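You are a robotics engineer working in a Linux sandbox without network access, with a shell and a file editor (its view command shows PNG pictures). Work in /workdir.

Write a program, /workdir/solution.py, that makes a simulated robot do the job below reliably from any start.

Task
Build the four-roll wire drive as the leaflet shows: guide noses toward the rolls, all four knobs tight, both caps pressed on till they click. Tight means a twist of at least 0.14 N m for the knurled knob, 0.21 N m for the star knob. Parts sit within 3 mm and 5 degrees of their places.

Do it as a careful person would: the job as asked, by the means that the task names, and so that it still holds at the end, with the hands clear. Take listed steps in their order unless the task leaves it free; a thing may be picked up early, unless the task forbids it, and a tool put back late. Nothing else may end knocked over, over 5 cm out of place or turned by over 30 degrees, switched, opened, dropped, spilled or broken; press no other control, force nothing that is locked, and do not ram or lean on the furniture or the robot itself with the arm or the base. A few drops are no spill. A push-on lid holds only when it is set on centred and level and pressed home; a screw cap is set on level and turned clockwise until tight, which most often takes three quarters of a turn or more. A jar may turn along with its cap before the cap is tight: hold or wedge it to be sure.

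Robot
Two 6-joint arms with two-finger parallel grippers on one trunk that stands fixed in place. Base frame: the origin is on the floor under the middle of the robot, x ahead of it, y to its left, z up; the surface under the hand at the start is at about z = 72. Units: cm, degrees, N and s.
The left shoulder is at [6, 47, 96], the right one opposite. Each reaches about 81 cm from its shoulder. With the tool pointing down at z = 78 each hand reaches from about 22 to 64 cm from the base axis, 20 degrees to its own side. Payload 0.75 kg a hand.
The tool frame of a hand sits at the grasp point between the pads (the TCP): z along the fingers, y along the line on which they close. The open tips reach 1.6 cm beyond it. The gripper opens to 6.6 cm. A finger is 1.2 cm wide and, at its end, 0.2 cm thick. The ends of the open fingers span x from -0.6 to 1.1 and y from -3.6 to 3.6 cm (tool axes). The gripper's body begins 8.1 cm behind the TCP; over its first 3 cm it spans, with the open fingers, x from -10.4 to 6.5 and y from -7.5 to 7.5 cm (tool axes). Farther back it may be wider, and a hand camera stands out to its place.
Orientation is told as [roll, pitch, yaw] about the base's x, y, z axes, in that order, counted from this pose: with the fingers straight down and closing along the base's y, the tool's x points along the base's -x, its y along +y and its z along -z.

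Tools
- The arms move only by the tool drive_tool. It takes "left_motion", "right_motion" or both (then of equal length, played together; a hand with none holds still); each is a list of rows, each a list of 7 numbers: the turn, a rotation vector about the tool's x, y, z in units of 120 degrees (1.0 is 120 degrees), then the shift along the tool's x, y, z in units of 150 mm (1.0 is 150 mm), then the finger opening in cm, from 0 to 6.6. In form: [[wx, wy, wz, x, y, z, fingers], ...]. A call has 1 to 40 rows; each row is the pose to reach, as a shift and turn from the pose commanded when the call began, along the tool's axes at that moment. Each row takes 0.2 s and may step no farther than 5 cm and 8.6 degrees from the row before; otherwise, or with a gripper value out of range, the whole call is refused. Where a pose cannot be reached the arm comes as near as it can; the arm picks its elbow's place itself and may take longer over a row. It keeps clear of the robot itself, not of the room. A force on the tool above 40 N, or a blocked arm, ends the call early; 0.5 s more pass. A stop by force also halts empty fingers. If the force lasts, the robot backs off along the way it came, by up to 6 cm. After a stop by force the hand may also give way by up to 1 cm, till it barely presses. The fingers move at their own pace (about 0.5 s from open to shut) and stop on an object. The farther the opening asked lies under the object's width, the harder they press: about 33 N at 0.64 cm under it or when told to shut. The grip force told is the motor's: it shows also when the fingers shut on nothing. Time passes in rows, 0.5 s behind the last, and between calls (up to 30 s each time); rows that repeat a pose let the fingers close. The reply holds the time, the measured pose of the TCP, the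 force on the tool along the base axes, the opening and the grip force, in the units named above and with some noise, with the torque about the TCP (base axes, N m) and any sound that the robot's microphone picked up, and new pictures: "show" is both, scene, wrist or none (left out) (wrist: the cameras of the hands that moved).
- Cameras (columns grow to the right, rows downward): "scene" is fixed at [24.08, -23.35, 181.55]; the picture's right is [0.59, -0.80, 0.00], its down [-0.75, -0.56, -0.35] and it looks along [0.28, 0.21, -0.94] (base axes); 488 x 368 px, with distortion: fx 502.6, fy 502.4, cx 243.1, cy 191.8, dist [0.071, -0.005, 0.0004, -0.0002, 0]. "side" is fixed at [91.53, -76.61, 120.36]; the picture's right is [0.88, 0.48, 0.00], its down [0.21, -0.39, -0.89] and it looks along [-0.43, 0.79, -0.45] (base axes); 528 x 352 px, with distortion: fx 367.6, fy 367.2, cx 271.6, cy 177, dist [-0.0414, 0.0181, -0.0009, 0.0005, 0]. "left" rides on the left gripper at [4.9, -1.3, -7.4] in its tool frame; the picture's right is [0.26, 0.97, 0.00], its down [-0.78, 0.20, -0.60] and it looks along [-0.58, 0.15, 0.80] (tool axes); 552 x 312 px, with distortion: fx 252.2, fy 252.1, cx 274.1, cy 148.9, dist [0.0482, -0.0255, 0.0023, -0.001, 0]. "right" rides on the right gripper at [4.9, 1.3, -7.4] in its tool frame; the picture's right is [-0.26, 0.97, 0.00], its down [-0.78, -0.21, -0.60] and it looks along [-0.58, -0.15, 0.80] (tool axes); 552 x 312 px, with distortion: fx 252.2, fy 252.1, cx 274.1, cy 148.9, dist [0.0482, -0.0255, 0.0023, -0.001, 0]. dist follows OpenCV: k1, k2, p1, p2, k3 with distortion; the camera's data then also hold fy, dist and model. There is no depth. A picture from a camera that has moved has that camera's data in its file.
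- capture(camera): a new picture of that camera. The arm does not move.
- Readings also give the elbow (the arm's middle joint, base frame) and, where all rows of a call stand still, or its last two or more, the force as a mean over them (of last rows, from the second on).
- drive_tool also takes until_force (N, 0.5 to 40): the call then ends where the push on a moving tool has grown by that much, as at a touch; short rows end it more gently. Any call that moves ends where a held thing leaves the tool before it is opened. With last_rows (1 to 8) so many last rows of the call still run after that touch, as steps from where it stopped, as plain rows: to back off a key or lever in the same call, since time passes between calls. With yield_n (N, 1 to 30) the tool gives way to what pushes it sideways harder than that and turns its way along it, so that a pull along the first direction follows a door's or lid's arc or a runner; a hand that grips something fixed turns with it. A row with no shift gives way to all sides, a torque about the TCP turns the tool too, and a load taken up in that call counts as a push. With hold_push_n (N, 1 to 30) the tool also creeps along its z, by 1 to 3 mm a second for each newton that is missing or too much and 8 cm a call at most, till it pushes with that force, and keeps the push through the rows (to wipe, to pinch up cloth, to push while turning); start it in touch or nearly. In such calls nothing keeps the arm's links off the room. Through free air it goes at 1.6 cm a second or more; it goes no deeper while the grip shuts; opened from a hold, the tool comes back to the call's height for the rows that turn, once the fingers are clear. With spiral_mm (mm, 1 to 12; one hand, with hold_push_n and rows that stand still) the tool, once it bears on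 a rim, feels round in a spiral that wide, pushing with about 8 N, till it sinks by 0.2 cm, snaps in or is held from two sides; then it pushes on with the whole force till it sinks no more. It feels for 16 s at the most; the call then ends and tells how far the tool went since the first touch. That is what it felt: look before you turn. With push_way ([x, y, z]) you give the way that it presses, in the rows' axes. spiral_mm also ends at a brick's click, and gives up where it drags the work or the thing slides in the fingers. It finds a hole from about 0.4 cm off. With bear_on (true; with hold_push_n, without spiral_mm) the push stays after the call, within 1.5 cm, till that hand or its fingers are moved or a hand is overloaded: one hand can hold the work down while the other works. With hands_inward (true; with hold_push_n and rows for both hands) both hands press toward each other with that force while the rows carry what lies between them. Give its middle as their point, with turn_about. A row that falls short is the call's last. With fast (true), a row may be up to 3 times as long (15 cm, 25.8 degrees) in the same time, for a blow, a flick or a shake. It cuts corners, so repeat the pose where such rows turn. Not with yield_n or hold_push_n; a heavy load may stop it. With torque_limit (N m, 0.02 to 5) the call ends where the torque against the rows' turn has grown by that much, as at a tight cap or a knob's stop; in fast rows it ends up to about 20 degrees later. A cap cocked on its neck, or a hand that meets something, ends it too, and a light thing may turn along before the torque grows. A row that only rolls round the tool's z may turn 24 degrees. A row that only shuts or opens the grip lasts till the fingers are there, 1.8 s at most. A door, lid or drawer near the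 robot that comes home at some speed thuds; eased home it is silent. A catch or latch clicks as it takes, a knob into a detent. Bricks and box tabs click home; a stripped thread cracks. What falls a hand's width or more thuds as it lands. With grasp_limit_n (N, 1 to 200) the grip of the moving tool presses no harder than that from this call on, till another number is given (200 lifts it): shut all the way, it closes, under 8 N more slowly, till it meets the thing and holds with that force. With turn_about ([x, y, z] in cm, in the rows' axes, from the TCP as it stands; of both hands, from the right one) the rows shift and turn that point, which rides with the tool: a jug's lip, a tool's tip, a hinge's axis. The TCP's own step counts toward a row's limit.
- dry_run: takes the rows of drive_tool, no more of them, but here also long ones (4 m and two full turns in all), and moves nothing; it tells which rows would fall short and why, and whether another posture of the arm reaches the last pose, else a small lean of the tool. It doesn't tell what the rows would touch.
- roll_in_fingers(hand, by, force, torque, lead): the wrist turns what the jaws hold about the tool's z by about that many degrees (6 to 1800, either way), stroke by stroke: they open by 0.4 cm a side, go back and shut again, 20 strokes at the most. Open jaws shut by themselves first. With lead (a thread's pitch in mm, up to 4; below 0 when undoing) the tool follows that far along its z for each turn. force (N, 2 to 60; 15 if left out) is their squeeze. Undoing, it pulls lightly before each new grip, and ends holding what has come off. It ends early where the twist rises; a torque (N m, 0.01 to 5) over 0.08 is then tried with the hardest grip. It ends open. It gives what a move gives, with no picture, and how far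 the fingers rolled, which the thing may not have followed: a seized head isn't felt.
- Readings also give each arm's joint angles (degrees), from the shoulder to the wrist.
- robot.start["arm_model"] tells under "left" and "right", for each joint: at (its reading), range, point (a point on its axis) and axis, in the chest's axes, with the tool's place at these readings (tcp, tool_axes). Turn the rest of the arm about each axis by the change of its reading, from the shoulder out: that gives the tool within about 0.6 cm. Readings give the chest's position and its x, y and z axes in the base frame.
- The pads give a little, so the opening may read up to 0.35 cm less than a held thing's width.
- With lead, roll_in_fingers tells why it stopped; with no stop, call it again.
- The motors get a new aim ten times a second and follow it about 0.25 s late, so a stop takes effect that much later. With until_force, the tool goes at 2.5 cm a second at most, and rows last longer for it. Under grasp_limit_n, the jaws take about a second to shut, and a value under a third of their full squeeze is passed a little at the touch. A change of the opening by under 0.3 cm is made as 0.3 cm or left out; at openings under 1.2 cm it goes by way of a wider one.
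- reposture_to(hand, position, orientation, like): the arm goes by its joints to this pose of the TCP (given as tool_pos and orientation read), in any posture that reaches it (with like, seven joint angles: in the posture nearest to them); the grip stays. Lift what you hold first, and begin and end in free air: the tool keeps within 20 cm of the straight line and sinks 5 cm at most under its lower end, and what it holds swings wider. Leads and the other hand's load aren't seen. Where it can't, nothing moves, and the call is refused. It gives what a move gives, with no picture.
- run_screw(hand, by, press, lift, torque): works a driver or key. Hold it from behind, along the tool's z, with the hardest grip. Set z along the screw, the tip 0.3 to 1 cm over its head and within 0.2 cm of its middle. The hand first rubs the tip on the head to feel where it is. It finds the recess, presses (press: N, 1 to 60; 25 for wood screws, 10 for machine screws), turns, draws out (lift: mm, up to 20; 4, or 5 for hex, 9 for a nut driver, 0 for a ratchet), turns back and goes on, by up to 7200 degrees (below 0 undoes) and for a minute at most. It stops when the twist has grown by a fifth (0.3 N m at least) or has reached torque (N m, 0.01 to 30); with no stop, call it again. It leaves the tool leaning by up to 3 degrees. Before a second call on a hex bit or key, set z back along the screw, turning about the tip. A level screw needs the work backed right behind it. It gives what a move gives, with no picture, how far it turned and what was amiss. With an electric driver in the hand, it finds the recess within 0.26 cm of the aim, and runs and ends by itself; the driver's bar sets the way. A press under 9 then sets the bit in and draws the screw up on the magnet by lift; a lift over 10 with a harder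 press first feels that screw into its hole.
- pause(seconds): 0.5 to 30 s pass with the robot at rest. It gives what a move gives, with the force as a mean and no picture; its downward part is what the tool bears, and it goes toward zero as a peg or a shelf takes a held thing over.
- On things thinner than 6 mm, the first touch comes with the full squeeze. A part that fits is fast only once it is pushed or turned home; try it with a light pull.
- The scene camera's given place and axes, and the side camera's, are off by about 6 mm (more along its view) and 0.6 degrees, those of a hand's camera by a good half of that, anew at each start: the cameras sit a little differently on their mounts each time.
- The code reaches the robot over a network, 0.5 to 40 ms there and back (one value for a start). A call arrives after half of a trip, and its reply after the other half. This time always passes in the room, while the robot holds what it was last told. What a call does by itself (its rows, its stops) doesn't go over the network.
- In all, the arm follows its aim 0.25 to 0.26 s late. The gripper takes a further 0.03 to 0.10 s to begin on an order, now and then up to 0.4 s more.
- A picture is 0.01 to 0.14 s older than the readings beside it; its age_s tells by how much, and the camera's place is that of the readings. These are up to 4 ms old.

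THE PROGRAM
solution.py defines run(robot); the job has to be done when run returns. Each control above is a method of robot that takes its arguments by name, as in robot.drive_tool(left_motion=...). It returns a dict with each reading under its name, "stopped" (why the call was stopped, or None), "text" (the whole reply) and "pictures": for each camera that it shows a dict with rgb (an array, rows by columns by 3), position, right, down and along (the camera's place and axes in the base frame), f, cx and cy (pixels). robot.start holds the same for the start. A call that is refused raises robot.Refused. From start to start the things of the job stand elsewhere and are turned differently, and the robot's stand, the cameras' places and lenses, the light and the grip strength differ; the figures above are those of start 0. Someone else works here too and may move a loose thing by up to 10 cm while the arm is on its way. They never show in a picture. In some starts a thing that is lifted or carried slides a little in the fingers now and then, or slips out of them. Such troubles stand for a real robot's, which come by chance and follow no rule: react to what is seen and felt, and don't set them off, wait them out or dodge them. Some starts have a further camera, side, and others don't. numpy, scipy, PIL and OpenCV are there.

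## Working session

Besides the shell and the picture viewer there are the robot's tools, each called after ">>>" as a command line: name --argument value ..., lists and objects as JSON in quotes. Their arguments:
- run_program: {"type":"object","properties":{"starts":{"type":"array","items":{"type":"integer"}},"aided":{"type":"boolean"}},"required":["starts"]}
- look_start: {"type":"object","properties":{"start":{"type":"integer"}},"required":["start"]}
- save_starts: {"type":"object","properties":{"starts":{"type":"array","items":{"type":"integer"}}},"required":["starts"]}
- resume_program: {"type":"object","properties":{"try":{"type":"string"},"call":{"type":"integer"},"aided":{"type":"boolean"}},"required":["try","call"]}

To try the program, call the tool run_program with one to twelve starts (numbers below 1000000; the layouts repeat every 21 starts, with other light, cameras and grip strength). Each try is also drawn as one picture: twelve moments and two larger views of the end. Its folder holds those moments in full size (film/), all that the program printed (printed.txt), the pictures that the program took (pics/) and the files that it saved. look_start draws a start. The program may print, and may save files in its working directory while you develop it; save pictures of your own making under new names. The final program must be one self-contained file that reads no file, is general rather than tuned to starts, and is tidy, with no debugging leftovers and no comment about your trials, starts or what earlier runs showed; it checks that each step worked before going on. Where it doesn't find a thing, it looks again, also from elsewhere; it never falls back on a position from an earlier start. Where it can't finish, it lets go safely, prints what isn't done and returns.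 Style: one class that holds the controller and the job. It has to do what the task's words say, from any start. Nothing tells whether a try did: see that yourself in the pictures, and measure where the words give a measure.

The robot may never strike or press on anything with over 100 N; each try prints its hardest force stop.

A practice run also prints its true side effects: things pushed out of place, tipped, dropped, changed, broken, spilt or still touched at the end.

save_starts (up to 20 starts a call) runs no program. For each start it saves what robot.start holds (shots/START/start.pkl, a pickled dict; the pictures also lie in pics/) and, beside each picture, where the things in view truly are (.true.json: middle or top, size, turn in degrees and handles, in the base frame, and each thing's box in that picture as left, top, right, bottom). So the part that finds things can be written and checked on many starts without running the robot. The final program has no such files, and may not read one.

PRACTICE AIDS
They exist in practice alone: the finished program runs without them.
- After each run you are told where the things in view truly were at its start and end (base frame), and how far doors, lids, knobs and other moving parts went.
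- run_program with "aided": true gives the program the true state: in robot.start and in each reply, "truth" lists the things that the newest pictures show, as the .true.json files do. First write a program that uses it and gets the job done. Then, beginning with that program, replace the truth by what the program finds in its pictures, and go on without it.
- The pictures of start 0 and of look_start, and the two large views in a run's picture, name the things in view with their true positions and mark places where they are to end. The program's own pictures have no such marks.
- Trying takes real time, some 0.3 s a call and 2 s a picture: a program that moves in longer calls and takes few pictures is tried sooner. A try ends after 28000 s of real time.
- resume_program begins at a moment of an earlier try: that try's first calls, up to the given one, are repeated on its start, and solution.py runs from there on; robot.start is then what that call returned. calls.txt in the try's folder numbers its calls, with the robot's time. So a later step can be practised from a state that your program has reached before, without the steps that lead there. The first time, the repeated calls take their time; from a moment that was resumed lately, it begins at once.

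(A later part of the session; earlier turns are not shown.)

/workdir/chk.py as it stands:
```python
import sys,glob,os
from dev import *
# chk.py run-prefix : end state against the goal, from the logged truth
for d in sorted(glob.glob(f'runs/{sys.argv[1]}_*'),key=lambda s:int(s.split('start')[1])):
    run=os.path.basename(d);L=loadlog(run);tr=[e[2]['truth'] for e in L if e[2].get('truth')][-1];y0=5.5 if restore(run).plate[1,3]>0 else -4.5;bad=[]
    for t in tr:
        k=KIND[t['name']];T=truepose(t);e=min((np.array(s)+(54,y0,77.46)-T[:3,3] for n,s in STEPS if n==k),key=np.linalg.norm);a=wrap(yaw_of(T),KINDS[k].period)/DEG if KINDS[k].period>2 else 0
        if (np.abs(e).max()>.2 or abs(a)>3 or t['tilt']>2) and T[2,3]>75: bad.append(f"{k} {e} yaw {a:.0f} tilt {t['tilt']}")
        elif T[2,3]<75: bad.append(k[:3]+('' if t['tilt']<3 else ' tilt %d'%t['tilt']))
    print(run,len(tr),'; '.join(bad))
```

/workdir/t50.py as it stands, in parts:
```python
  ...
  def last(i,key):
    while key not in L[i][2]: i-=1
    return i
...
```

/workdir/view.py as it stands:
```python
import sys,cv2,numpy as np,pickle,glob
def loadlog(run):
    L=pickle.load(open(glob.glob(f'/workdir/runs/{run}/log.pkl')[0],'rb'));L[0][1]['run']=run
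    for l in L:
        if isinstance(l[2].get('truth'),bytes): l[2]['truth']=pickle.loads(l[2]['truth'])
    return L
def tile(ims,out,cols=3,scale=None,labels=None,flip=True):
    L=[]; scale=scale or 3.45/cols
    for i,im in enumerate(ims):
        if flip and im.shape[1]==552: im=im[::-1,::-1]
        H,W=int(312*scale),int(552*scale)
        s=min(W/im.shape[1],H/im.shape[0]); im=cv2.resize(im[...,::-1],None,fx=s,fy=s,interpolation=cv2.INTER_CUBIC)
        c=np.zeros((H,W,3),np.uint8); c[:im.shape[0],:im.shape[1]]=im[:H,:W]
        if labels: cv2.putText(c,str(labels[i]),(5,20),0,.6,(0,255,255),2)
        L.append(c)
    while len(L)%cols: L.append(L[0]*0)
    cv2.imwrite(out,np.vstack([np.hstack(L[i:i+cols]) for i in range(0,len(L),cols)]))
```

>>> run_program --starts '[64,65,66,67,68,69,70,71,72,73,74,75]' --aided true

```text
start 64: the program ran to its end; ended at 2910 s after 1065 calls; force stops 0; side effects: none; picture: runs/033_start64/film.png
truly, at the start (base frame, cm): motor pinion middle [41.4, 8.5, 72.5], turned -122.0 degrees; inlet wire guide middle [47.3, 25.6, 73.3], turned -117.0 degrees; middle wire guide middle [60.6, 30.2, 73.3], turned -117.0 degrees; outlet wire guide middle [66.7, 23.1, 73.3], turned -84.0 degrees; drive gear middle [49.9, 10.0, 72.5], turned -122.0 degrees; drive roll middle [43.2, 18.1, 72.6], turned -63.0 degrees; pressure arm middle [47.0, -19.7, 73.5], turned -68.0 degrees; pressure roll middle [35.5, -19.2, 72.6], turned -80.0 degrees; drive gear middle [62.7, 13.2, 72.5], turned -70.0 degrees; drive roll middle [54.3, 19.3, 72.6], turned -70.0 degrees; pressure arm middle [64.7, -21.9, 73.5], turned -74.0 degrees; pressure roll middle [44.2, -29.6, 72.6], turned -91.0 degrees; knurled knob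 middle [62.6, 21.3, 72.7], turned -111.0 degrees; star knob middle [55.2, -23.8, 73.0], turned -91.0 degrees; axle cap middle [58.3, -38.9, 72.7], turned -80.0 degrees; knurled knob middle [46.9, 32.0, 72.7], turned -106.0 degrees
truly, at the end (base frame, cm): motor pinion middle [50.2, -4.5, 78.0], turned -151.0 degrees; inlet wire guide middle [54.0, 2.9, 78.8], turned -91.0 degrees; middle wire guide middle [54.0, -4.5, 78.8], turned 90.0 degrees; outlet wire guide middle [54.0, -11.9, 78.8], turned -90.0 degrees; drive gear middle [52.0, -8.1, 78.0], turned -107.0 degrees; drive roll middle [52.0, -0.9, 79.1], turned 15.0 degrees; pressure arm middle [59.5, -8.1, 79.0], turned -90.0 degrees; pressure roll middle [56.0, -0.9, 79.1], turned 144.0 degrees; drive gear middle [52.0, -0.9, 78.0], turned -105.0 degrees; drive roll middle [51.9, -8.1, 79.1], turned -77.0 degrees; pressure arm middle [59.4, -0.9, 79.0], turned -90.0 degrees; pressure roll middle [56.0, -8.1, 79.1], turned 150.0 degrees; knurled knob middle [52.0, -0.9, 80.5], turned -130.0 degrees; star knob middle [62.8, -0.9, 79.5], turned 173.0 degrees; axle cap middle [56.0, -0.9, 80.5], turned -140.0 degrees; knurled knob middle [52.0, -8.1, 80.5], turned 115.0 degrees
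star knob: it slipped out of the fingers
The wire drive is built.
== mark 1065 end t 2910.0

start 65: the program ran to its end; ended at 2940 s after 1044 calls; force stops 0; side effects: none; picture: runs/033_start65/film.png
truly, at the start (base frame, cm): motor pinion middle [35.9, 5.4, 72.5], turned -99.0 degrees; inlet wire guide middle [55.7, 19.1, 73.3], turned -59.0 degrees; middle wire guide middle [48.8, 26.0, 73.3], turned -110.0 degrees; outlet wire guide middle [51.5, 20.0, 73.3], turned -82.0 degrees; drive gear middle [55.2, 12.5, 72.5], turned -99.0 degrees; drive roll middle [35.7, 12.0, 72.6], turned -112.0 degrees; pressure arm middle [46.0, -19.8, 73.5], turned -60.0 degrees; pressure roll middle [39.9, -27.8, 72.6], turned -93.0 degrees; drive gear middle [64.2, 14.7, 72.5], turned -73.0 degrees; drive roll middle [43.8, 9.5, 72.6], turned -61.0 degrees; pressure arm middle [62.2, -22.2, 73.5], turned -81.0 degrees; pressure roll middle [46.4, -29.8, 72.6], turned -67.0 degrees; knurled knob middle [61.7, 24.4, 72.7], turned -58.0 degrees; star knob middle [60.9, -27.7, 73.0], turned -89.0 degrees; axle cap middle [40.7, -36.4, 72.7], turned -105.0 degrees; knurled knob middle [68.5, 24.7, 72.7], turned -74.0 degrees
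truly, at the end (base frame, cm): motor pinion middle [50.2, -4.5, 78.0], turned -150.0 degrees; inlet wire guide middle [54.0, 2.8, 78.8], turned -90.0 degrees; middle wire guide middle [54.0, -4.5, 78.8], turned -90.0 degrees; outlet wire guide middle [54.0, -11.8, 78.8], turned -90.0 degrees; drive gear middle [52.0, -0.9, 78.0], turned -126.0 degrees; drive roll middle [52.0, -0.9, 79.1], turned -130.0 degrees; pressure arm middle [59.5, -8.1, 79.0], turned -89.0 degrees; pressure roll middle [56.0, -8.2, 79.1], turned -22.0 degrees; drive gear middle [52.0, -8.1, 78.0], turned -156.0 degrees; drive roll middle [52.0, -8.1, 79.1], turned 49.0 degrees; pressure arm middle [59.5, -0.9, 79.0], turned -89.0 degrees; pressure roll middle [56.1, -0.9, 79.1], turned 31.0 degrees; knurled knob middle [52.0, -0.9, 80.5], turned -90.0 degrees; star knob middle [62.8, -0.9, 79.5], turned -165.0 degrees; axle cap middle [56.0, -8.2, 80.5], turned 171.0 degrees; knurled knob middle [52.0, -8.1, 80.5], turned -60.0 degrees
outlet guide: it slipped out of the fingers
drive roll: it slipped out of the fingers
The wire drive is built.
== mark 1044 end t 2939.6

start 66: the program ran to its end; ended at 3389 s after 1201 calls; force stops 0; side effects: none; picture: runs/033_start66/film.png
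truly, at the start (base frame, cm): motor pinion middle [33.6, 13.1, 72.5], turned -66.0 degrees; inlet wire guide middle [49.9, 37.9, 73.3], turned -117.0 degrees; middle wire guide middle [42.7, 24.8, 73.3], turned -73.0 degrees; outlet wire guide middle [73.0, 36.4, 73.3], turned -86.0 degrees; drive gear middle [51.5, 19.4, 72.5], turned -76.0 degrees; drive roll middle [37.4, 23.6, 72.6], turned -124.0 degrees; pressure arm middle [49.4, -10.5, 73.5], turned -99.0 degrees; pressure roll middle [38.6, -8.6, 72.6], turned -89.0 degrees; drive gear middle [59.7, 20.1, 72.5], turned -68.0 degrees; drive roll middle [51.6, 29.0, 72.6], turned -82.0 degrees; pressure arm middle [60.6, -11.2, 73.5], turned -82.0 degrees; pressure roll middle [55.2, -19.1, 72.6], turned -105.0 degrees; knurled knob middle [65.1, 33.2, 72.7], turned -121.0 degrees; star knob middle [64.1, -18.9, 73.0], turned -79.0 degrees; axle cap middle [62.8, -24.5, 72.7], turned -103.0 degrees; knurled knob middle [46.4, 45.1, 72.7], turned -95.0 degrees
truly, at the end (base frame, cm): motor pinion middle [50.2, 5.5, 78.0], turned -30.0 degrees; inlet wire guide middle [54.0, 12.9, 78.8], turned -89.0 degrees; middle wire guide middle [54.5, 5.5, 78.6], turned -90.0 degrees; outlet wire guide middle [54.0, -1.9, 78.8], turned -90.0 degrees; drive gear middle [52.0, 9.1, 78.0], turned -95.0 degrees; drive roll middle [52.0, 1.9, 79.1], turned 12.0 degrees; pressure arm middle [59.5, 1.9, 79.0], turned -90.0 degrees; pressure roll middle [56.0, 9.2, 79.1], turned -25.0 degrees; drive gear middle [52.0, 1.9, 78.0], turned -106.0 degrees; drive roll middle [51.9, 9.1, 79.1], turned -140.0 degrees; pressure arm middle [59.5, 9.1, 79.0], turned -91.0 degrees; pressure roll middle [56.0, 2.0, 79.1], turned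 -43.0 degrees; knurled knob middle [52.0, 1.9, 80.5], turned -144.0 degrees; star knob middle [62.8, 9.1, 79.5], turned 62.0 degrees; axle cap middle [56.0, 2.0, 80.5], turned -124.0 degrees; knurled knob middle [52.0, 9.1, 80.5], turned -161.0 degrees
pressure arm: it did not go onto its place
pressure arm: it did not go onto its place
pressure arm: it did not go onto its place
pressure arm: it did not go onto its place
pressure arm: it did not go onto its place
pressure arm: it did not go onto its place
The wire drive is built.
== mark 1201 end t 3389.4

start 67: the program ran to its end; ended at 2677 s after 899 calls; force stops 0; side effects: none; picture: runs/033_start67/film.png
truly, at the start (base frame, cm): motor pinion middle [38.4, 8.1, 72.5], turned -73.0 degrees; inlet wire guide middle [59.8, 20.9, 73.3], turned -107.0 degrees; middle wire guide middle [48.9, 26.1, 73.3], turned -74.0 degrees; outlet wire guide middle [48.8, 19.8, 73.3], turned -119.0 degrees; drive gear middle [50.4, 13.7, 72.5], turned -109.0 degrees; drive roll middle [42.6, 15.5, 72.6], turned -58.0 degrees; pressure arm middle [43.6, -17.2, 73.5], turned -93.0 degrees; pressure roll middle [44.4, -28.5, 72.6], turned -97.0 degrees; drive gear middle [63.8, 14.0, 72.5], turned -90.0 degrees; drive roll middle [42.8, 21.9, 72.6], turned -90.0 degrees; pressure arm middle [55.0, -22.6, 73.5], turned -84.0 degrees; pressure roll middle [52.1, -30.1, 72.6], turned -101.0 degrees; knurled knob middle [66.3, 20.6, 72.7], turned -80.0 degrees; star knob middle [65.5, -24.9, 73.0], turned -88.0 degrees; axle cap middle [48.0, -38.8, 72.7], turned -99.0 degrees; knurled knob middle [62.1, 28.1, 72.7], turned -98.0 degrees
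truly, at the end (base frame, cm): motor pinion middle [50.2, -4.5, 78.0], turned -150.0 degrees; inlet wire guide middle [54.0, 2.9, 78.8], turned -90.0 degrees; middle wire guide middle [54.0, -4.5, 78.8], turned -90.0 degrees; outlet wire guide middle [54.0, -11.9, 78.8], turned -90.0 degrees; drive gear middle [52.0, -8.1, 78.0], turned -92.0 degrees; drive roll middle [51.9, -8.1, 79.1], turned -130.0 degrees; pressure arm middle [59.5, -8.1, 79.0], turned -91.0 degrees; pressure roll middle [56.0, -8.0, 79.1], turned -21.0 degrees; drive gear middle [51.9, -0.9, 78.0], turned -172.0 degrees; drive roll middle [51.9, -0.9, 79.1], turned 158.0 degrees; pressure arm middle [59.5, -0.9, 79.0], turned -91.0 degrees; pressure roll middle [56.0, -0.9, 79.1], turned 2.0 degrees; knurled knob middle [52.0, -8.1, 80.5], turned -132.0 degrees; star knob middle [62.8, -8.1, 79.5], turned -79.0 degrees; axle cap middle [56.0, -0.9, 80.5], turned 28.0 degrees; knurled knob middle [52.0, -0.9, 80.5], turned -115.0 degrees
motor pinion: it is not seen between the fingers
motor pinion: it is not where it was seen
The wire drive is built.
== mark 899 end t 2676.5

start 68: the program ran to its end; ended at 2929 s after 983 calls; force stops 0; side effects: none; picture: runs/033_start68/film.png
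truly, at the start (base frame, cm): motor pinion middle [39.7, 0.8, 72.5], turned -80.0 degrees; inlet wire guide middle [53.4, 18.0, 73.3], turned -125.0 degrees; middle wire guide middle [52.4, 24.9, 73.3], turned -96.0 degrees; outlet wire guide middle [64.0, 27.6, 73.3], turned -108.0 degrees; drive gear middle [49.3, 11.6, 72.5], turned -76.0 degrees; drive roll middle [41.3, 10.2, 72.6], turned -79.0 degrees; pressure arm middle [46.0, -18.9, 73.5], turned -65.0 degrees; pressure roll middle [44.8, -31.9, 72.6], turned -73.0 degrees; drive gear middle [63.8, 11.9, 72.5], turned -109.0 degrees; drive roll middle [45.2, 20.2, 72.6], turned -84.0 degrees; pressure arm middle [57.6, -21.0, 73.5], turned -79.0 degrees; pressure roll middle [53.0, -27.2, 72.6], turned -104.0 degrees; knurled knob middle [59.6, 19.1, 72.7], turned -123.0 degrees; star knob middle [66.5, -25.3, 73.0], turned -92.0 degrees; axle cap middle [51.6, -39.9, 72.7], turned -92.0 degrees; knurled knob middle [69.2, 32.1, 72.7], turned -76.0 degrees
truly, at the end (base frame, cm): motor pinion middle [50.2, -4.5, 78.0], turned -150.0 degrees; inlet wire guide middle [54.0, 2.8, 78.8], turned -90.0 degrees; middle wire guide middle [54.0, -4.5, 78.8], turned -90.0 degrees; outlet wire guide middle [54.0, -11.9, 78.8], turned -90.0 degrees; drive gear middle [52.0, -0.9, 78.0], turned -41.0 degrees; drive roll middle [52.0, -0.9, 79.1], turned 23.0 degrees; pressure arm middle [59.5, -8.1, 79.0], turned -89.0 degrees; pressure roll middle [56.0, -8.1, 79.1], turned 169.0 degrees; drive gear middle [51.9, -8.1, 78.0], turned 11.0 degrees; drive roll middle [52.0, -8.1, 79.1], turned 128.0 degrees; pressure arm middle [59.5, -0.9, 79.0], turned -90.0 degrees; pressure roll middle [56.0, -0.9, 79.1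], turned 3.0 degrees; knurled knob middle [52.0, -0.9, 80.5], turned -145.0 degrees; star knob middle [62.8, -8.1, 79.5], turned -128.0 degrees; axle cap middle [56.0, -0.9, 80.5], turned -153.0 degrees; knurled knob middle [52.0, -8.1, 80.5], turned -74.0 degrees
star knob: it did not go onto its place
star knob: it did not go onto its place
The wire drive is built.
== mark 983 end t 2929.1

start 69: the program ran to its end; ended at 3012 s after 1068 calls; force stops 0; side effects: none; picture: runs/033_start69/film.png
truly, at the start (base frame, cm): motor pinion middle [40.6, 14.3, 72.5], turned -81.0 degrees; inlet wire guide middle [61.1, 31.4, 73.3], turned -97.0 degrees; middle wire guide middle [48.7, 30.3, 73.3], turned -87.0 degrees; outlet wire guide middle [68.1, 31.0, 73.3], turned -78.0 degrees; drive gear middle [55.5, 15.8, 72.5], turned -89.0 degrees; drive roll middle [48.1, 16.1, 72.6], turned -108.0 degrees; pressure arm middle [37.2, -9.7, 73.5], turned -59.0 degrees; pressure roll middle [39.2, -18.9, 72.6], turned -102.0 degrees; drive gear middle [52.8, 9.1, 72.5], turned -105.0 degrees; drive roll middle [56.6, 22.4, 72.6], turned -73.0 degrees; pressure arm middle [53.4, -24.3, 73.5], turned -106.0 degrees; pressure roll middle [43.6, -26.6, 72.6], turned -119.0 degrees; knurled knob middle [62.1, 24.7, 72.7], turned -99.0 degrees; star knob middle [65.5, -29.6, 73.0], turned -72.0 degrees; axle cap middle [40.1, -34.5, 72.7], turned -119.0 degrees; knurled knob middle [56.9, 37.0, 72.7], turned -58.0 degrees
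truly, at the end (base frame, cm): motor pinion middle [50.2, -4.5, 78.0], turned 30.0 degrees; inlet wire guide middle [54.0, 2.9, 78.8], turned -90.0 degrees; middle wire guide middle [54.0, -4.5, 78.8], turned -90.0 degrees; outlet wire guide middle [54.0, -11.8, 78.8], turned -90.0 degrees; drive gear middle [51.9, -0.9, 78.0], turned -63.0 degrees; drive roll middle [52.0, -0.8, 79.1], turned 3.0 degrees; pressure arm middle [59.5, -0.9, 79.0], turned -90.0 degrees; pressure roll middle [56.0, -8.1, 79.1], turned 119.0 degrees; drive gear middle [52.0, -8.1, 78.0], turned -49.0 degrees; drive roll middle [52.0, -8.1, 79.1], turned -92.0 degrees; pressure arm middle [59.5, -8.1, 79.0], turned -90.0 degrees; pressure roll middle [56.0, -0.9, 79.1], turned 121.0 degrees; knurled knob middle [52.0, -0.9, 80.5], turned -128.0 degrees; star knob middle [62.8, -0.9, 79.5], turned -113.0 degrees; axle cap middle [56.0, -8.1, 80.5], turned 170.0 degrees; knurled knob middle [52.0, -8.1, 80.5], turned -12.0 degrees
drive gear: it is not seen between the fingers
drive gear: it is not where it was seen
star knob: it did not go onto its place
The wire drive is built.
== mark 1068 end t 3011.8

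start 70: the program ran to its end; ended at 2652 s after 890 calls; force stops 0; side effects: none; picture: runs/033_start70/film.png
truly, at the start (base frame, cm): motor pinion middle [48.0, 14.2, 72.5], turned -55.0 degrees; inlet wire guide middle [41.6, 24.5, 73.3], turned -65.0 degrees; middle wire guide middle [62.6, 31.1, 73.3], turned -67.0 degrees; outlet wire guide middle [68.8, 31.4, 73.3], turned -116.0 degrees; drive gear middle [55.2, 9.7, 72.5], turned -91.0 degrees; drive roll middle [41.1, 17.4, 72.6], turned -102.0 degrees; pressure arm middle [39.0, -7.8, 73.5], turned -88.0 degrees; pressure roll middle [37.2, -26.2, 72.6], turned -102.0 degrees; drive gear middle [62.6, 14.4, 72.5], turned -89.0 degrees; drive roll middle [55.8, 22.5, 72.6], turned -91.0 degrees; pressure arm middle [56.2, -19.5, 73.5], turned -98.0 degrees; pressure roll middle [50.6, -29.7, 72.6], turned -69.0 degrees; knurled knob middle [64.2, 22.1, 72.7], turned -81.0 degrees; star knob middle [63.0, -24.7, 73.0], turned -81.0 degrees; axle cap middle [57.6, -28.5, 72.7], turned -83.0 degrees; knurled knob middle [54.1, 34.6, 72.7], turned -81.0 degrees
truly, at the end (base frame, cm): motor pinion middle [50.2, -4.5, 78.0], turned 29.0 degrees; inlet wire guide middle [54.0, 2.9, 78.8], turned -90.0 degrees; middle wire guide middle [54.2, -4.4, 78.9], turned 90.0 degrees; outlet wire guide middle [54.0, -11.8, 78.8], turned -90.0 degrees; drive gear middle [52.0, -8.1, 78.0], turned -53.0 degrees; drive roll middle [52.0, -8.1, 79.1], turned 124.0 degrees; pressure arm middle [59.5, -8.1, 79.0], turned -90.0 degrees; pressure roll middle [56.1, -8.1, 79.1], turned 129.0 degrees; drive gear middle [52.0, -0.9, 78.0], turned -174.0 degrees; drive roll middle [51.9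, -0.9, 79.1], turned 165.0 degrees; pressure arm middle [59.5, -0.9, 79.0], turned -89.0 degrees; pressure roll middle [56.0, -1.0, 79.1], turned -164.0 degrees; knurled knob middle [52.0, -0.9, 80.5], turned -102.0 degrees; star knob middle [62.8, -8.1, 79.5], turned -108.0 degrees; axle cap middle [56.0, -1.0, 80.5], turned -149.0 degrees; knurled knob middle [52.0, -8.1, 80.5], turned 140.0 degrees
drive roll: it slipped out of the fingers
The wire drive is built.
== mark 890 end t 2651.9

start 71: the program ran to its end; ended at 2770 s after 877 calls; force stops 0; side effects: none; picture: runs/033_start71/film.png
truly, at the start (base frame, cm): motor pinion middle [36.7, 10.7, 72.5], turned -79.0 degrees; inlet wire guide middle [60.7, 31.3, 73.3], turned -85.0 degrees; middle wire guide middle [65.4, 16.5, 73.3], turned -63.0 degrees; outlet wire guide middle [65.6, 30.4, 73.3], turned -86.0 degrees; drive gear middle [42.7, 4.9, 72.5], turned -87.0 degrees; drive roll middle [37.0, 17.8, 72.6], turned -112.0 degrees; pressure arm middle [36.9, -7.7, 73.5], turned -106.0 degrees; pressure roll middle [47.1, -26.7, 72.6], turned -106.0 degrees; drive gear middle [56.7, 10.2, 72.5], turned -106.0 degrees; drive roll middle [45.5, 17.6, 72.6], turned -63.0 degrees; pressure arm middle [60.5, -23.3, 73.5], turned -93.0 degrees; pressure roll middle [54.8, -29.9, 72.6], turned -92.0 degrees; knurled knob middle [55.3, 16.5, 72.7], turned -53.0 degrees; star knob middle [62.9, -28.9, 73.0], turned -84.0 degrees; axle cap middle [61.6, -34.6, 72.7], turned -104.0 degrees; knurled knob middle [71.4, 28.8, 72.7], turned -52.0 degrees
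truly, at the end (base frame, cm): motor pinion middle [50.2, -4.5, 78.0], turned -150.0 degrees; inlet wire guide middle [54.0, 2.8, 78.8], turned -90.0 degrees; middle wire guide middle [54.0, -4.5, 78.8], turned 90.0 degrees; outlet wire guide middle [54.0, -11.9, 78.8], turned -90.0 degrees; drive gear middle [52.0, -0.9, 78.0], turned -49.0 degrees; drive roll middle [51.9, -0.9, 79.1], turned 132.0 degrees; pressure arm middle [59.5, -8.1, 79.0], turned -91.0 degrees; pressure roll middle [56.1, -8.0, 79.1], turned 114.0 degrees; drive gear middle [52.0, -8.1, 78.0], turned -106.0 degrees; drive roll middle [52.0, -8.1, 79.1], turned 42.0 degrees; pressure arm middle [59.5, -0.9, 79.0], turned -90.0 degrees; pressure roll middle [56.0, -0.9, 79.1], turned 156.0 degrees; knurled knob middle [52.0, -0.9, 80.5], turned -67.0 degrees; star knob middle [62.8, -0.9, 79.5], turned -141.0 degrees; axle cap middle [56.1, -8.0, 80.5], turned -76.0 degrees; knurled knob middle [52.0, -8.1, 80.5], turned -97.0 degrees
drive gear: it is not seen between the fingers
drive gear: it is not where it was seen
The wire drive is built.
== mark 877 end t 2770.1

start 72: the program ran to its end; ended at 2776 s after 904 calls; force stops 0; side effects: none; picture: runs/033_start72/film.png
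truly, at the start (base frame, cm): motor pinion middle [42.8, 8.4, 72.5], turned -58.0 degrees; inlet wire guide middle [48.4, 27.8, 73.3], turned -100.0 degrees; middle wire guide middle [58.8, 30.3, 73.3], turned -102.0 degrees; outlet wire guide middle [49.5, 33.1, 73.3], turned -55.0 degrees; drive gear middle [53.1, 12.0, 72.5], turned -89.0 degrees; drive roll middle [45.1, 18.7, 72.6], turned -69.0 degrees; pressure arm middle [45.2, -22.6, 73.5], turned -83.0 degrees; pressure roll middle [43.2, -14.6, 72.6], turned -103.0 degrees; drive gear middle [61.9, 13.6, 72.5], turned -123.0 degrees; drive roll middle [51.8, 20.7, 72.6], turned -104.0 degrees; pressure arm middle [59.1, -19.5, 73.5], turned -97.0 degrees; pressure roll middle [51.1, -29.4, 72.6], turned -79.0 degrees; knurled knob middle [57.4, 22.6, 72.7], turned -71.0 degrees; star knob middle [66.4, -29.0, 73.0], turned -68.0 degrees; axle cap middle [44.9, -38.0, 72.7], turned -62.0 degrees; knurled knob middle [62.8, 27.1, 72.7], turned -73.0 degrees
truly, at the end (base frame, cm): motor pinion middle [50.2, -4.5, 78.0], turned -91.0 degrees; inlet wire guide middle [54.0, 2.9, 78.8], turned -90.0 degrees; middle wire guide middle [54.0, -4.4, 78.8], turned 90.0 degrees; outlet wire guide middle [54.0, -11.8, 78.8], turned -90.0 degrees; drive gear middle [52.0, -8.1, 78.0], turned -81.0 degrees; drive roll middle [52.0, -8.1, 79.1], turned -137.0 degrees; pressure arm middle [59.5, -8.1, 79.0], turned -89.0 degrees; pressure roll middle [56.0, -8.1, 79.1], turned -106.0 degrees; drive gear middle [52.0, -0.9, 78.0], turned -170.0 degrees; drive roll middle [52.0, -0.9, 79.1], turned -158.0 degrees; pressure arm middle [59.5, -0.9, 79.0], turned -91.0 degrees; pressure roll middle [56.0, -0.8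, 79.1], turned 20.0 degrees; knurled knob middle [52.0, -8.1, 80.5], turned -164.0 degrees; star knob middle [62.8, -8.1, 79.5], turned -79.0 degrees; axle cap middle [56.0, -8.1, 80.5], turned 67.0 degrees; knurled knob middle [52.0, -0.9, 80.5], turned -91.0 degrees
The wire drive is built.
== mark 904 end t 2776.0

start 73: the program ran to its end; ended at 2764 s after 921 calls; force stops 0; side effects: none; picture: runs/033_start73/film.png
truly, at the start (base frame, cm): motor pinion middle [40.6, 8.1, 72.5], turned -126.0 degrees; inlet wire guide middle [52.9, 29.5, 73.3], turned -105.0 degrees; middle wire guide middle [59.0, 30.7, 73.3], turned -101.0 degrees; outlet wire guide middle [66.1, 29.8, 73.3], turned -105.0 degrees; drive gear middle [49.7, 12.4, 72.5], turned -93.0 degrees; drive roll middle [44.7, 19.5, 72.6], turned -75.0 degrees; pressure arm middle [49.8, -23.6, 73.5], turned -70.0 degrees; pressure roll middle [40.7, -29.0, 72.6], turned -121.0 degrees; drive gear middle [58.1, 13.0, 72.5], turned -92.0 degrees; drive roll middle [55.9, 22.1, 72.6], turned -70.0 degrees; pressure arm middle [61.5, -18.5, 73.5], turned -90.0 degrees; pressure roll middle [42.3, -14.8, 72.6], turned -99.0 degrees; knurled knob middle [66.7, 21.3, 72.7], turned -108.0 degrees; star knob middle [61.4, -27.3, 73.0], turned -68.0 degrees; axle cap middle [46.1, -31.6, 72.7], turned -84.0 degrees; knurled knob middle [46.9, 29.7, 72.7], turned -118.0 degrees
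truly, at the end (base frame, cm): motor pinion middle [50.2, -4.5, 78.0], turned 148.0 degrees; inlet wire guide middle [54.0, 2.9, 78.8], turned -91.0 degrees; middle wire guide middle [54.0, -4.4, 78.8], turned -90.0 degrees; outlet wire guide middle [54.0, -11.8, 78.8], turned -90.0 degrees; drive gear middle [52.0, -0.9, 78.0], turned -65.0 degrees; drive roll middle [51.9, -0.9, 79.1], turned -12.0 degrees; pressure arm middle [59.5, -8.1, 79.0], turned -89.0 degrees; pressure roll middle [56.0, -0.8, 79.1], turned 128.0 degrees; drive gear middle [52.0, -8.1, 78.0], turned -77.0 degrees; drive roll middle [52.0, -8.1, 79.1], turned 5.0 degrees; pressure arm middle [59.5, -0.9, 79.0], turned -91.0 degrees; pressure roll middle [56.0, -8.2, 79.1], turned -167.0 degrees; knurled knob middle [52.0, -8.1, 80.5], turned -102.0 degrees; star knob middle [62.8, -0.9, 79.5], turned -141.0 degrees; axle cap middle [56.0, -8.2, 80.5], turned -161.0 degrees; knurled knob middle [52.0, -0.9, 80.5], turned -40.0 degrees
The wire drive is built.
== mark 921 end t 2764.3

start 74: the program ran to its end; ended at 2953 s after 975 calls; force stops 0; side effects: none; picture: runs/033_start74/film.png
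truly, at the start (base frame, cm): motor pinion middle [42.0, 12.3, 72.5], turned -91.0 degrees; inlet wire guide middle [39.6, 23.7, 73.3], turned -98.0 degrees; middle wire guide middle [48.3, 28.5, 73.3], turned -118.0 degrees; outlet wire guide middle [59.9, 27.5, 73.3], turned -88.0 degrees; drive gear middle [51.6, 10.1, 72.5], turned -90.0 degrees; drive roll middle [35.9, 15.8, 72.6], turned -94.0 degrees; pressure arm middle [39.8, -12.4, 73.5], turned -103.0 degrees; pressure roll middle [41.0, -27.0, 72.6], turned -90.0 degrees; drive gear middle [61.6, 14.3, 72.5], turned -90.0 degrees; drive roll middle [53.3, 21.3, 72.6], turned -100.0 degrees; pressure arm middle [61.4, -19.0, 73.5], turned -86.0 degrees; pressure roll middle [53.7, -25.9, 72.6], turned -89.0 degrees; knurled knob middle [62.6, 21.5, 72.7], turned -67.0 degrees; star knob middle [67.1, -24.5, 73.0], turned -71.0 degrees; axle cap middle [61.7, -33.3, 72.7], turned -70.0 degrees; knurled knob middle [61.9, 34.5, 72.7], turned -54.0 degrees
truly, at the end (base frame, cm): motor pinion middle [50.2, -4.5, 78.0], turned 30.0 degrees; inlet wire guide middle [54.0, 2.9, 78.8], turned -92.0 degrees; middle wire guide middle [54.0, -4.5, 78.8], turned -90.0 degrees; outlet wire guide middle [54.0, -11.8, 78.8], turned -90.0 degrees; drive gear middle [52.0, -0.9, 78.0], turned -67.0 degrees; drive roll middle [52.0, -0.9, 79.1], turned -7.0 degrees; pressure arm middle [59.5, -8.1, 79.0], turned -90.0 degrees; pressure roll middle [56.0, -0.9, 79.1], turned 146.0 degrees; drive gear middle [51.9, -8.1, 78.0], turned -84.0 degrees; drive roll middle [51.9, -8.1, 79.1], turned -55.0 degrees; pressure arm middle [59.4, -0.9, 79.0], turned -91.0 degrees; pressure roll middle [56.0, -8.1, 79.1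], turned 143.0 degrees; knurled knob middle [52.0, -0.9, 80.5], turned -78.0 degrees; star knob middle [62.8, -8.1, 79.5], turned -71.0 degrees; axle cap middle [56.0, -8.1, 80.5], turned -43.0 degrees; knurled knob middle [52.0, -8.1, 80.5], turned -53.0 degrees
The wire drive is built.
== mark 975 end t 2953.2

start 75: the program ran to its end; ended at 2883 s after 974 calls; force stops 0; side effects: none; picture: runs/033_start75/film.png
truly, at the start (base frame, cm): motor pinion middle [43.7, 4.9, 72.5], turned -63.0 degrees; inlet wire guide middle [62.0, 21.8, 73.3], turned -76.0 degrees; middle wire guide middle [52.3, 32.0, 73.3], turned -99.0 degrees; outlet wire guide middle [68.3, 22.5, 73.3], turned -59.0 degrees; drive gear middle [51.1, 11.3, 72.5], turned -95.0 degrees; drive roll middle [37.3, 15.1, 72.6], turned -113.0 degrees; pressure arm middle [62.5, -17.1, 73.5], turned -89.0 degrees; pressure roll middle [48.7, -29.0, 72.6], turned -66.0 degrees; drive gear middle [64.0, 14.8, 72.5], turned -64.0 degrees; drive roll middle [48.3, 19.0, 72.6], turned -96.0 degrees; pressure arm middle [58.8, -23.1, 73.5], turned -98.0 degrees; pressure roll middle [56.0, -29.5, 72.6], turned -86.0 degrees; knurled knob middle [54.9, 16.9, 72.7], turned -101.0 degrees; star knob middle [64.6, -28.4, 73.0], turned -89.0 degrees; axle cap middle [50.1, -22.5, 72.7], turned -108.0 degrees; knurled knob middle [63.6, 36.5, 72.7], turned -74.0 degrees
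truly, at the end (base frame, cm): motor pinion middle [50.2, -4.5, 78.0], turned -92.0 degrees; inlet wire guide middle [54.0, 2.9, 78.8], turned -90.0 degrees; middle wire guide middle [54.0, -4.5, 78.8], turned -90.0 degrees; outlet wire guide middle [54.0, -11.8, 78.8], turned -90.0 degrees; drive gear middle [52.0, -8.1, 78.0], turned -93.0 degrees; drive roll middle [52.0, -8.1, 79.1], turned -45.0 degrees; pressure arm middle [59.5, -0.9, 79.0], turned -91.0 degrees; pressure roll middle [56.0, -0.8, 79.1], turned -169.0 degrees; drive gear middle [51.9, -0.9, 78.0], turned -137.0 degrees; drive roll middle [52.0, -0.9, 79.1], turned 154.0 degrees; pressure arm middle [59.5, -8.1, 79.0], turned -91.0 degrees; pressure roll middle [56.0, -8.0, 79.1], turned -103.0 degrees; knurled knob middle [52.0, -8.1, 80.5], turned -52.0 degrees; star knob middle [62.8, -0.9, 79.5], turned -154.0 degrees; axle cap middle [56.0, -0.8, 80.5], turned 167.0 degrees; knurled knob middle [52.0, -0.9, 80.5], turned -110.0 degrees
The wire drive is built.
== mark 974 end t 2882.8
```

```bash
cd /workdir && python chk.py 033; cat > t104.py <<'E'
import sys
from dev import *
run,nm=sys.argv[1:3];L=loadlog(run);last=None
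for i,(n,k,o,s) in enumerate(L):
    for t in o.get('truth') or []:
        if nm in t['name']:
            cur=(t['centre'],t['yaw'],t['tilt'])
            if last is None or np.abs(np.subtract(cur[0],last[0])).max()>.11 or abs(cur[2]-last[2])>2:
                print(i,o.get('time'),s and s['note'],cur);last=cur
E
python t104.py 033_start66 middle | tail -8; python t104.py 033_start70 middle | tail -6; grep -n "SETBACK" runs/033_start{66,68,69,70}/say.txt
```

```text
033_start64 16 
033_start65 16 
033_start66 16 middle [-0.50  0.00 -0.04] yaw 0 tilt 63
033_start67 16 
033_start68 16 
033_start69 16 
033_start70 16 middle [-0.20 -0.10 -0.04] yaw 0 tilt 13
033_start71 16 
033_start72 16 
033_start73 16 
033_start74 16 
033_start75 16 
54 171.3 over middle ([54.1, 5.4, 80.4], -90.0, 1)
55 177.3 over middle ([54.1, 5.4, 80.2], -90.0, 0)
57 179.2 insert middle ([54.2, 5.6, 79.9], -90.0, 1)
58 180.9 insert middle ([54.0, 5.7, 79.6], -90.0, 1)
59 182.6 insert middle ([53.9, 5.5, 79.8], -90.0, 1)
60 183.7 insert middle ([53.9, 5.6, 79.3], -90.0, 1)
61 184.8 insert middle ([54.0, 5.5, 78.8], -90.0, 1)
483 1432.2 over arm ([54.5, 5.5, 78.6], -90.0, 64)
73 210.8 insert middle ([53.7, -4.8, 79.4], 90.0, 2)
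74 212.5 insert middle ([53.9, -4.4, 79.7], 90.0, 1)
75 214.3 insert middle ([54.0, -4.5, 79.5], 90.0, 1)
76 216.0 insert middle ([53.8, -4.6, 79.4], 90.0, 1)
78 225.7 insert middle ([54.0, -4.5, 78.8], 90.0, 1)
280 740.1 release drive ([54.2, -4.5, 78.9], 90.0, 14)
runs/033_start66/say.txt:365:[426 1291s] SETBACK arm it did not go onto its place
runs/033_start66/say.txt:425:[486 1439s] SETBACK arm it did not go onto its place
runs/033_start66/say.txt:458:[523 1545s] SETBACK arm it did not go onto its place
runs/033_start66/say.txt:489:[558 1655s] SETBACK arm it did not go onto its place
runs/033_start66/say.txt:519:[592 1763s] SETBACK arm it did not go onto its place
runs/033_start66/say.txt:551:[628 1869s] SETBACK arm it did not go onto its place
runs/033_start68/say.txt:465:[517 1536s] SETBACK star it did not go onto its place
runs/033_start68/say.txt:483:[538 1599s] SETBACK star it did not go onto its place
runs/033_start69/say.txt:196:[202 529s] SETBACK gear it is not seen between the fingers
runs/033_start69/say.txt:198:[205 534s] SETBACK gear it is not where it was seen
runs/033_start69/say.txt:649:[822 2273s] SETBACK star it did not go onto its place
runs/033_start70/say.txt:244:[253 651s] SETBACK drive it slipped out of the fingers
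```

```bash
cd /workdir && sed -n 318,428p runs/033_start66/say.txt | grep -v "plate \|hover" | sed -E "s/\[\('.*//" | cut -c1-150
```

```text
[375 1186s]  nip 12.6 13.4 twist 0.08 idle 0.09 
[376 1187s]  nip 11.1 12.0 twist 0.08 idle 0.09 
[377 1188s]  nip 9.6 10.1 twist 0.03 idle 0.09 
[378 1189s]  nip 8.1 8.6 twist 0.17 idle 0.09 
[379 1190s]  nip 6.6 7.4 twist 0.12 idle 0.09 
[380 1191s]  nip 5.1 5.7 twist 0.14 idle 0.09 
[381 1192s]  nip 3.6 4.6 twist 0.24 idle 0.09 
[382 1192s]  nip 2.1 3.1 twist 0.29 idle 0.09 
[384 1196s]  nip 14.2 14.3 twist -0.11 idle 0.09 
[385 1197s]  nip 12.7 13.1 twist 0.10 idle 0.09 
[386 1198s]  nip 11.2 12.1 twist 0.06 idle 0.09 
[387 1199s]  nip 9.7 10.3 twist 0.08 idle 0.09 
[388 1200s]  nip 8.2 8.8 twist 0.09 idle 0.09 
[389 1200s]  nip 6.7 7.4 twist 0.21 idle 0.09 
[390 1202s]  nip 5.2 5.9 twist 0.20 idle 0.09 
[391 1202s]  nip 3.7 4.6 twist 0.17 idle 0.09 
[392 1203s]  nip 2.2 3.2 twist 0.23 idle 0.09 
[393 1204s]  nip 0.7 1.7 twist 0.31 idle 0.09 
[394 1205s] opened 
[396 1208s] risen 
[396 1208s] DONE knurl 1207.8
[399 1223s] first 0.93 86 0.96 [-0.04  0.01 -0.09  0.00  0.00  0.10]
[399 1223s] plan arm right relay  1.03 1.06
[400 1225s] second 0.93 150 [ 0.01 -0.01  0.02  0.00  0.00  0.12]
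[404 1232s] down miss [-0.19 -0.05 -0.17]
[405 1233s] width 0.89 27.1 [-0.15  0.06 -0.14]
[405 1233s] seat merit 0.98
[408 1244s]   h 0.44 [0.17 0.28 0.46 0.26 0.18 0.41] [-1.0, -2.1, 0.9]
[409 1245s]   h -0.04 [0.15 0.35 0.02 0.39 0.17 0.42] [-0.1, -2.2, 0.7]
[410 1246s]   h -0.48 [ 0.24  0.27  0.03  0.21 -0.07  0.33] [-3.9, -7.1, 8.5]
[412 1248s] release 3.54 [ 0.05  0.08 -0.03]
[416 1265s] first 0.88 76 0.78 [ 0.10  0.12 -0.13  0.00  0.00 -2.24]
[416 1265s] plan arm left   1.03 1.03
[417 1268s] second 0.88 168 [-0.03  0.02  0.07  0.00  0.00 -0.06]
[421 1275s] down miss [-0.17  0.34 -0.05]
[422 1276s] width 0.89 27.0 [-0.12  0.33 -0.06]
[422 1276s] seat merit 0.98
[426 1291s] hold 0.29 151 [-0.04  0.13 -0.06  0.55 -0.04 -0.21] [1.39 0.02 2.62]
[426 1291s] wide 0.4 123 [ -0.04  -0.15   0.65 -17.81  -2.50   1.09]
[426 1291s] SETBACK arm it did not go onto its place
[426 1291s] seat merit 0.99
[429 1307s]   h 0.59 [ 0.11 -0.27  0.57 -0.50  0.21 -0.02] [-1.7, 2.0, 1.6]
[430 1308s]   h 0.07 [ 0.10 -0.32  0.06 -0.53  0.29  0.03] [-3.2, 3.3, 1.5]
[431 1310s]   h -0.44 [ 0.18 -0.22 -0.05 -0.39  0.14 -0.08] [-2.7, 4.0, 7.4]
[433 1312s] release 3.54 [ 0.06  0.06 -0.03]
[435 1318s] first 0.93 99 0.84 [ 0.01  0.12 -0.02  0.00  0.00 13.53]
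[435 1318s] plan arm left   0.31 0.38
[436 1320s] second 0.95 172 [ 0.01 -0.01 -0.06  0.00  0.00  0.04]
[439 1325s] down miss [-0.13  0.14 -0.20]
[440 1326s] width 0.89 27.2 [-0.18  0.14 -0.21]
[440 1326s] seat merit 0.75
[443 1339s] hold 0.9 120 [ 0.06 -0.06 -0.06  0.84 -0.05  0.38] [0.90 0.04 2.66]
[446 1343s]   h 0 [ 0.01  0.05  2.20 -0.07 -0.28 -0.01] 0.05 [0.3, -0.9, 0.6] 0.3
[447 1344s]   h 0 [ 0.03  0.04  1.88 -0.06 -0.28 -0.11] 0.05 [0.3, -0.8, 0.3] 0.0
[448 1346s]   h 0 [-0.05  0.11  1.49  0.05 -0.09 -0.05] 0.11 [-1.3, 0.6, 0.1] -0.2
[449 1347s]   h 0 [-0.03  0.12  1.04  0.13 -0.03  0.04] 0.13 [-2.8, 1.5, 0.2] -0.1
[450 1348s]   h 0 [-0.02  0.13  0.75 -0.02  0.21  0.15] 0.15 [-3.2, 2.4, 1.4] 1.1
[451 1349s]   h 0 [-0.04  0.11  0.47 -0.08  0.29  0.21] 0.14 [-3.6, 1.9, 2.0] 1.7
[452 1350s]   h 0 [-0.01  0.06  0.05 -0.35  0.34  0.33] 0.09 [-1.2, -0.9, 0.3] 0.0
[454 1350s] hold 0.76 84 [ 0.02 -0.03 -0.03  0.05 -0.16 -1.38] [0.88 0.07 2.70]
[454 1350s] wide 0.8 84 [ 0.02 -0.03 -0.03  0.09 -0.13 -1.39]
[454 1350s] home True [ 0.03  0.08  0.04 -0.36  0.18 -0.95]
[454 1350s] seated 0 [ 0.03  0.08  0.04 -0.36  0.18 -0.95] 
[456 1354s] release 1.74 [ 0.04  0.06 -0.01]
[459 1356s] confirm False 0.88 149 [-0.03  0.11 -0.03  0.00  0.00 -1.07] 
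[459 1356s] DONE arm 1355.5
[463 1376s] first 0.94 99 0.77 [ 0.05 -0.07 -0.04  0.00  0.00  0.24]
[463 1376s] plan arm right relay  0.78 1.06
[464 1379s] second 0.9 166 [-0.00 -0.00  0.02  0.00  0.00 -0.12]
[466 1382s] down miss [-0.22 -0.16 -0.09]
[467 1384s] width 0.89 27.0 [-0.20 -0.15 -0.12]
[467 1384s] seat merit 1.00
[470 1396s]   h 0.80 [ 0.11  0.14  0.66  0.18 -0.15  0.29] [0.3, 0.2, 0.3]
[471 1397s]   h 0.16 [0.07 0.26 0.08 0.45 0.00 0.31] [-2.2, -4.3, 1.3]
[472 1398s]   h -0.42 [ 0.15  0.08  0.09  0.03 -0.29  0.26] [-2.9, -3.8, 5.4]
[474 1400s] release 3.54 [ 0.03  0.04 -0.02]
[477 1414s] first 0.94 93 0.82 [-0.16 -0.02 -0.10  0.00  0.00  1.56]
[477 1414s] plan arm left   0.78 0.78
[478 1417s] second 0.95 189 [ 0.01 -0.02 -0.03  0.00  0.00  0.21]
[481 1422s] down miss [0.06 0.09 0.05]
[482 1424s] width 0.89 27.5 [0.08 0.08 0.05]
[482 1424s] seat merit 0.89
[486 1439s] hold 0.43 155 [-0.04  0.14  0.05  3.02  1.08 -0.20] [1.72 0.05 2.37]
[486 1439s] wide 0.46 121 [ 0.24 -0.80  0.61 -9.73 -3.02 -1.55]
[486 1439s] SETBACK arm it did not go onto its place
[486 1439s] seat merit 0.98
[489 1454s]   h 0.64 [ 0.03 -0.16  0.62 -0.40  0.30 -0.10] [-3.3, 2.7, 0.9]
[490 1455s]   h 0.12 [ 0.08 -0.16  0.21 -0.37  0.23 -0.25] [-3.2, 3.3, 2.1]
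```

```bash
cd /workdir && sed -n 240,282p runs/033_start70/say.txt | grep -v "plate " | cut -c1-170 | sed -E "s/\[\('.*//"; cat vw.py
```

```text
[251 648s] down miss [-0.03 -0.04 -0.05]
[252 649s] width 3.82 32.9 [ 0.04 -0.09 -0.08]
[252 649s] seat merit 0.36
[253 649s] STOPPED stopped in row 7 (left hand): the held thing left the tool; the commanded pose is now the measured one []
[253 651s] SETBACK drive it slipped out of the fingers
[258 663s] survey left [30.86 15.31 93.01] 18 [0.95]
[259 668s] examine drive [0.00 0.00 1.00] lead 0.62 share 0.88 like 0.68 [([40.9, 17.4, 72.6], 0)]
[260 675s] examine drive [0.00 0.00 1.00] lead 1.42 share 0.82 like 0.66 [([40.9, 17.4, 72.6], 0)]
[261 680s] first 0.92 96 0.75 [ 0.00 -0.04  0.07  0.00  0.00  0.12]
[261 680s] plan drive left   0.55 0.55
[262 684s] second 0.95 192 [ 0.02  0.05 -0.11  0.00  0.00  2.50]
[263 686s]    hover [-0.09  0.01 -0.11]
[264 687s] down miss [-0.07  0.04  0.06]
[265 688s] width 3.8 32.8 [ 0.12 -0.02  0.08]
[265 688s] seat merit 0.41
[269 704s] hold 0.75 167 [-0.02 -0.00  0.00 -0.11  0.39 -0.00] [1.10 0.14 1.80]
[270 706s]    hover [ 0.09 -0.14 -0.06]
[271 708s]    hover [-0.03  0.05 -0.09]
[272 709s]   h 0 [-0.03 -0.23  1.69 -0.54 -0.01 -0.03] 0.23 [-5.4, 4.7, 0.5] 0.0
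[273 710s]   h 0 [-0.07  0.19  1.86  0.73 -0.25  0.42] 0.20 [1.9, 0.9, 1.5] 1.0
[274 718s]   h 1 [-0.01 -0.09  1.25  0.15 -0.30  0.22] 0.09 [-1.0, -1.7, 3.7] 3.2
[275 720s]   h 0 [-0.09 -0.09  1.26  0.16 -0.24 -0.02] 0.12 [-5.5, 5.0, 3.4] 2.9
[276 728s]   h 1 [-0.06 -0.01  0.44  0.16 -0.08  0.29] 0.06 [3.7, -5.3, -2.4] -2.9
[277 729s]   h 0 [-0.03  0.02  0.46  0.30 -0.48  0.18] 0.04 [0.2, -2.1, 0.3] -0.2
[278 738s]   h 1 [-0.02  0.04  0.02  0.34 -0.43  0.32] 0.04 [4.3, -5.8, 3.0] 2.5
[278 738s] seated 0 [-0.02  0.04  0.02  0.34 -0.43  0.32] 
[280 740s] release 6.449999999999998 [-0.05 -0.06  0.06]
[283 741s] confirm False 0.7 163 [-0.01  0.01  0.01  0.00  0.00 -8.66] 
[283 741s] DONE drive 741.4
[287 758s] first 0.92 64 0.53 [ 0.09 -0.04 -0.04  0.00  0.00  0.45]
[287 758s] plan knurl left   1.05 1.05
[288 761s] second 0.91 128 [ 0.04 -0.04 -0.06  0.00  0.00 -0.01]
[289 762s]    hover [-0.00 -0.12  0.04]
[290 764s]    hover [-0.03  0.07  0.10]
[291 766s] down miss [-0.03  0.06 -0.08]
[292 767s] width 2.44 32.9 [ 0.16  0.09 -0.01]
[292 767s] seat merit 1.00
import sys
from dev import *
# vw.py run calls... : wrist pictures with the models as the program believed them
def state_at(run,i):
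    st=pickle.load(open(f'runs/{run}/states.pkl','rb'));ks=[k for k in st if k>=i] or [max(st)];return restore(run,min(ks))
if __name__=='__main__':
    run=sys.argv[1];L=loadlog(run);ims=[];lab=[];plain='-p' in sys.argv;A=[a for a in sys.argv[2:] if a[0]!='-']
    calls=[i for a in A for i in (range(int(a.split(':')[0]),min(len(L),int(a.split(':')[1])+1)) if ':' in a else [int(a)])]
    calls=[i for i in calls if any(k in (L[i][2].get('pictures') or {}) for k in('left','right'))]
    for i in calls:
        W=state_at(run,i);W.set_calibration(L[i][3]['cal']);v=getview(W,L,i);j=min(i+1,len(L)-1)
        items=[] if plain else [(part_model(k),T,(0,255,255)) for k,T in L[j][3]['parts']]+[(plate_model,W.plate,(0,255,0))]
        if L[j][3].get('held') and not plain: k,H=L[j][3]['held'][v.arm.side<0] or (None,None);items+=[(part_model(k),v.tool@H,(255,0,255))] if k else []
        z=3 if '-z' in sys.argv else 2
        ims.append(draw(v,items,z,(apply(v.tool,(0,0,1.5)),240)) if '-f' not in sys.argv else draw(v,items,1.15));lab.append(f"{i} {L[i][3]['note']}")
    grid(ims,4 if '-f' not in sys.argv else 3,labels=lab)
```

```bash
cd /workdir && python vw.py 033_start66 424:426 484:486 -f && python - <<'E'
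from dev import *
L=loadlog('033_start66')
for i in range(395,490):
    m=[(t['centre'],t['tilt']) for t in L[i][2].get('truth') or [] if 'middle' in t['name']]
    if i in(396,399,412,422,423,424,425,426,427,428,443,454,459,460,461,462,463,467,468,469,474,475,476,477,481,482,483,484): print(i,L[i][0],L[i][3]['note'],[k for k in L[i][1] if 'motion' in k],m,L[i][2].get('stopped'))
E
```

```text
396 drive_tool tighten knurl ['left_motion'] [([54.0, 5.5, 78.8], 0)] None
399 drive_tool pick arm ['right_motion'] [([54.0, 5.5, 78.8], 0)] None
412 drive_tool relay arm ['right_motion'] [([54.0, 5.5, 78.8], 0)] None
422 drive_tool pick arm ['left_motion'] [([54.0, 5.5, 78.8], 0)] None
423 drive_tool over arm ['left_motion'] [([54.0, 5.5, 78.8], 0)] None
424 drive_tool over arm ['left_motion'] [([54.0, 5.5, 78.8], 0)] None
425 drive_tool over arm ['right_motion'] [([54.0, 5.5, 78.8], 0)] None
426 capture over arm [] [([54.0, 5.5, 78.8], 0)] None
427 drive_tool recover arm ['right_motion'] [([54.0, 5.5, 78.8], 0)] None
428 drive_tool recover arm ['left_motion'] [([54.0, 5.5, 78.8], 0)] None
443 capture over arm [] [([54.0, 5.5, 78.8], 0)] None
454 capture insert arm [] [([54.0, 5.5, 78.8], 0)] None
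459 capture release arm [] [([54.0, 5.5, 78.8], 0)] None
460 drive_tool release arm ['left_motion'] [([54.0, 5.5, 78.8], 0)] None
461 drive_tool release arm ['right_motion'] [([54.0, 5.5, 78.8], 0)] None
462 capture release arm [] [([54.0, 5.5, 78.8], 0)] None
463 drive_tool pick arm ['right_motion'] [([54.0, 5.5, 78.8], 0)] None
467 drive_tool pick arm ['right_motion'] [([54.0, 5.5, 78.8], 0)] None
468 drive_tool relay arm ['right_motion'] [([54.0, 5.5, 78.8], 0)] None
469 drive_tool relay arm ['right_motion'] [([54.0, 5.5, 78.8], 0)] None
474 drive_tool relay arm ['right_motion'] [([54.0, 5.5, 78.8], 0)] None
475 drive_tool relay arm ['right_motion'] [([54.0, 5.5, 78.8], 0)] None
476 drive_tool pick arm ['right_motion'] [([54.0, 5.5, 78.8], 0)] None
477 drive_tool pick arm ['left_motion'] [([54.0, 5.5, 78.8], 0)] None
481 drive_tool pick arm ['left_motion'] [([54.0, 5.5, 78.8], 0)] None
482 drive_tool pick arm ['left_motion'] [([54.0, 5.5, 78.8], 0)] None
483 drive_tool over arm ['left_motion'] [([54.5, 5.5, 78.6], 64)] None
484 drive_tool over arm ['left_motion'] [([54.5, 5.5, 78.6], 64)] None
```

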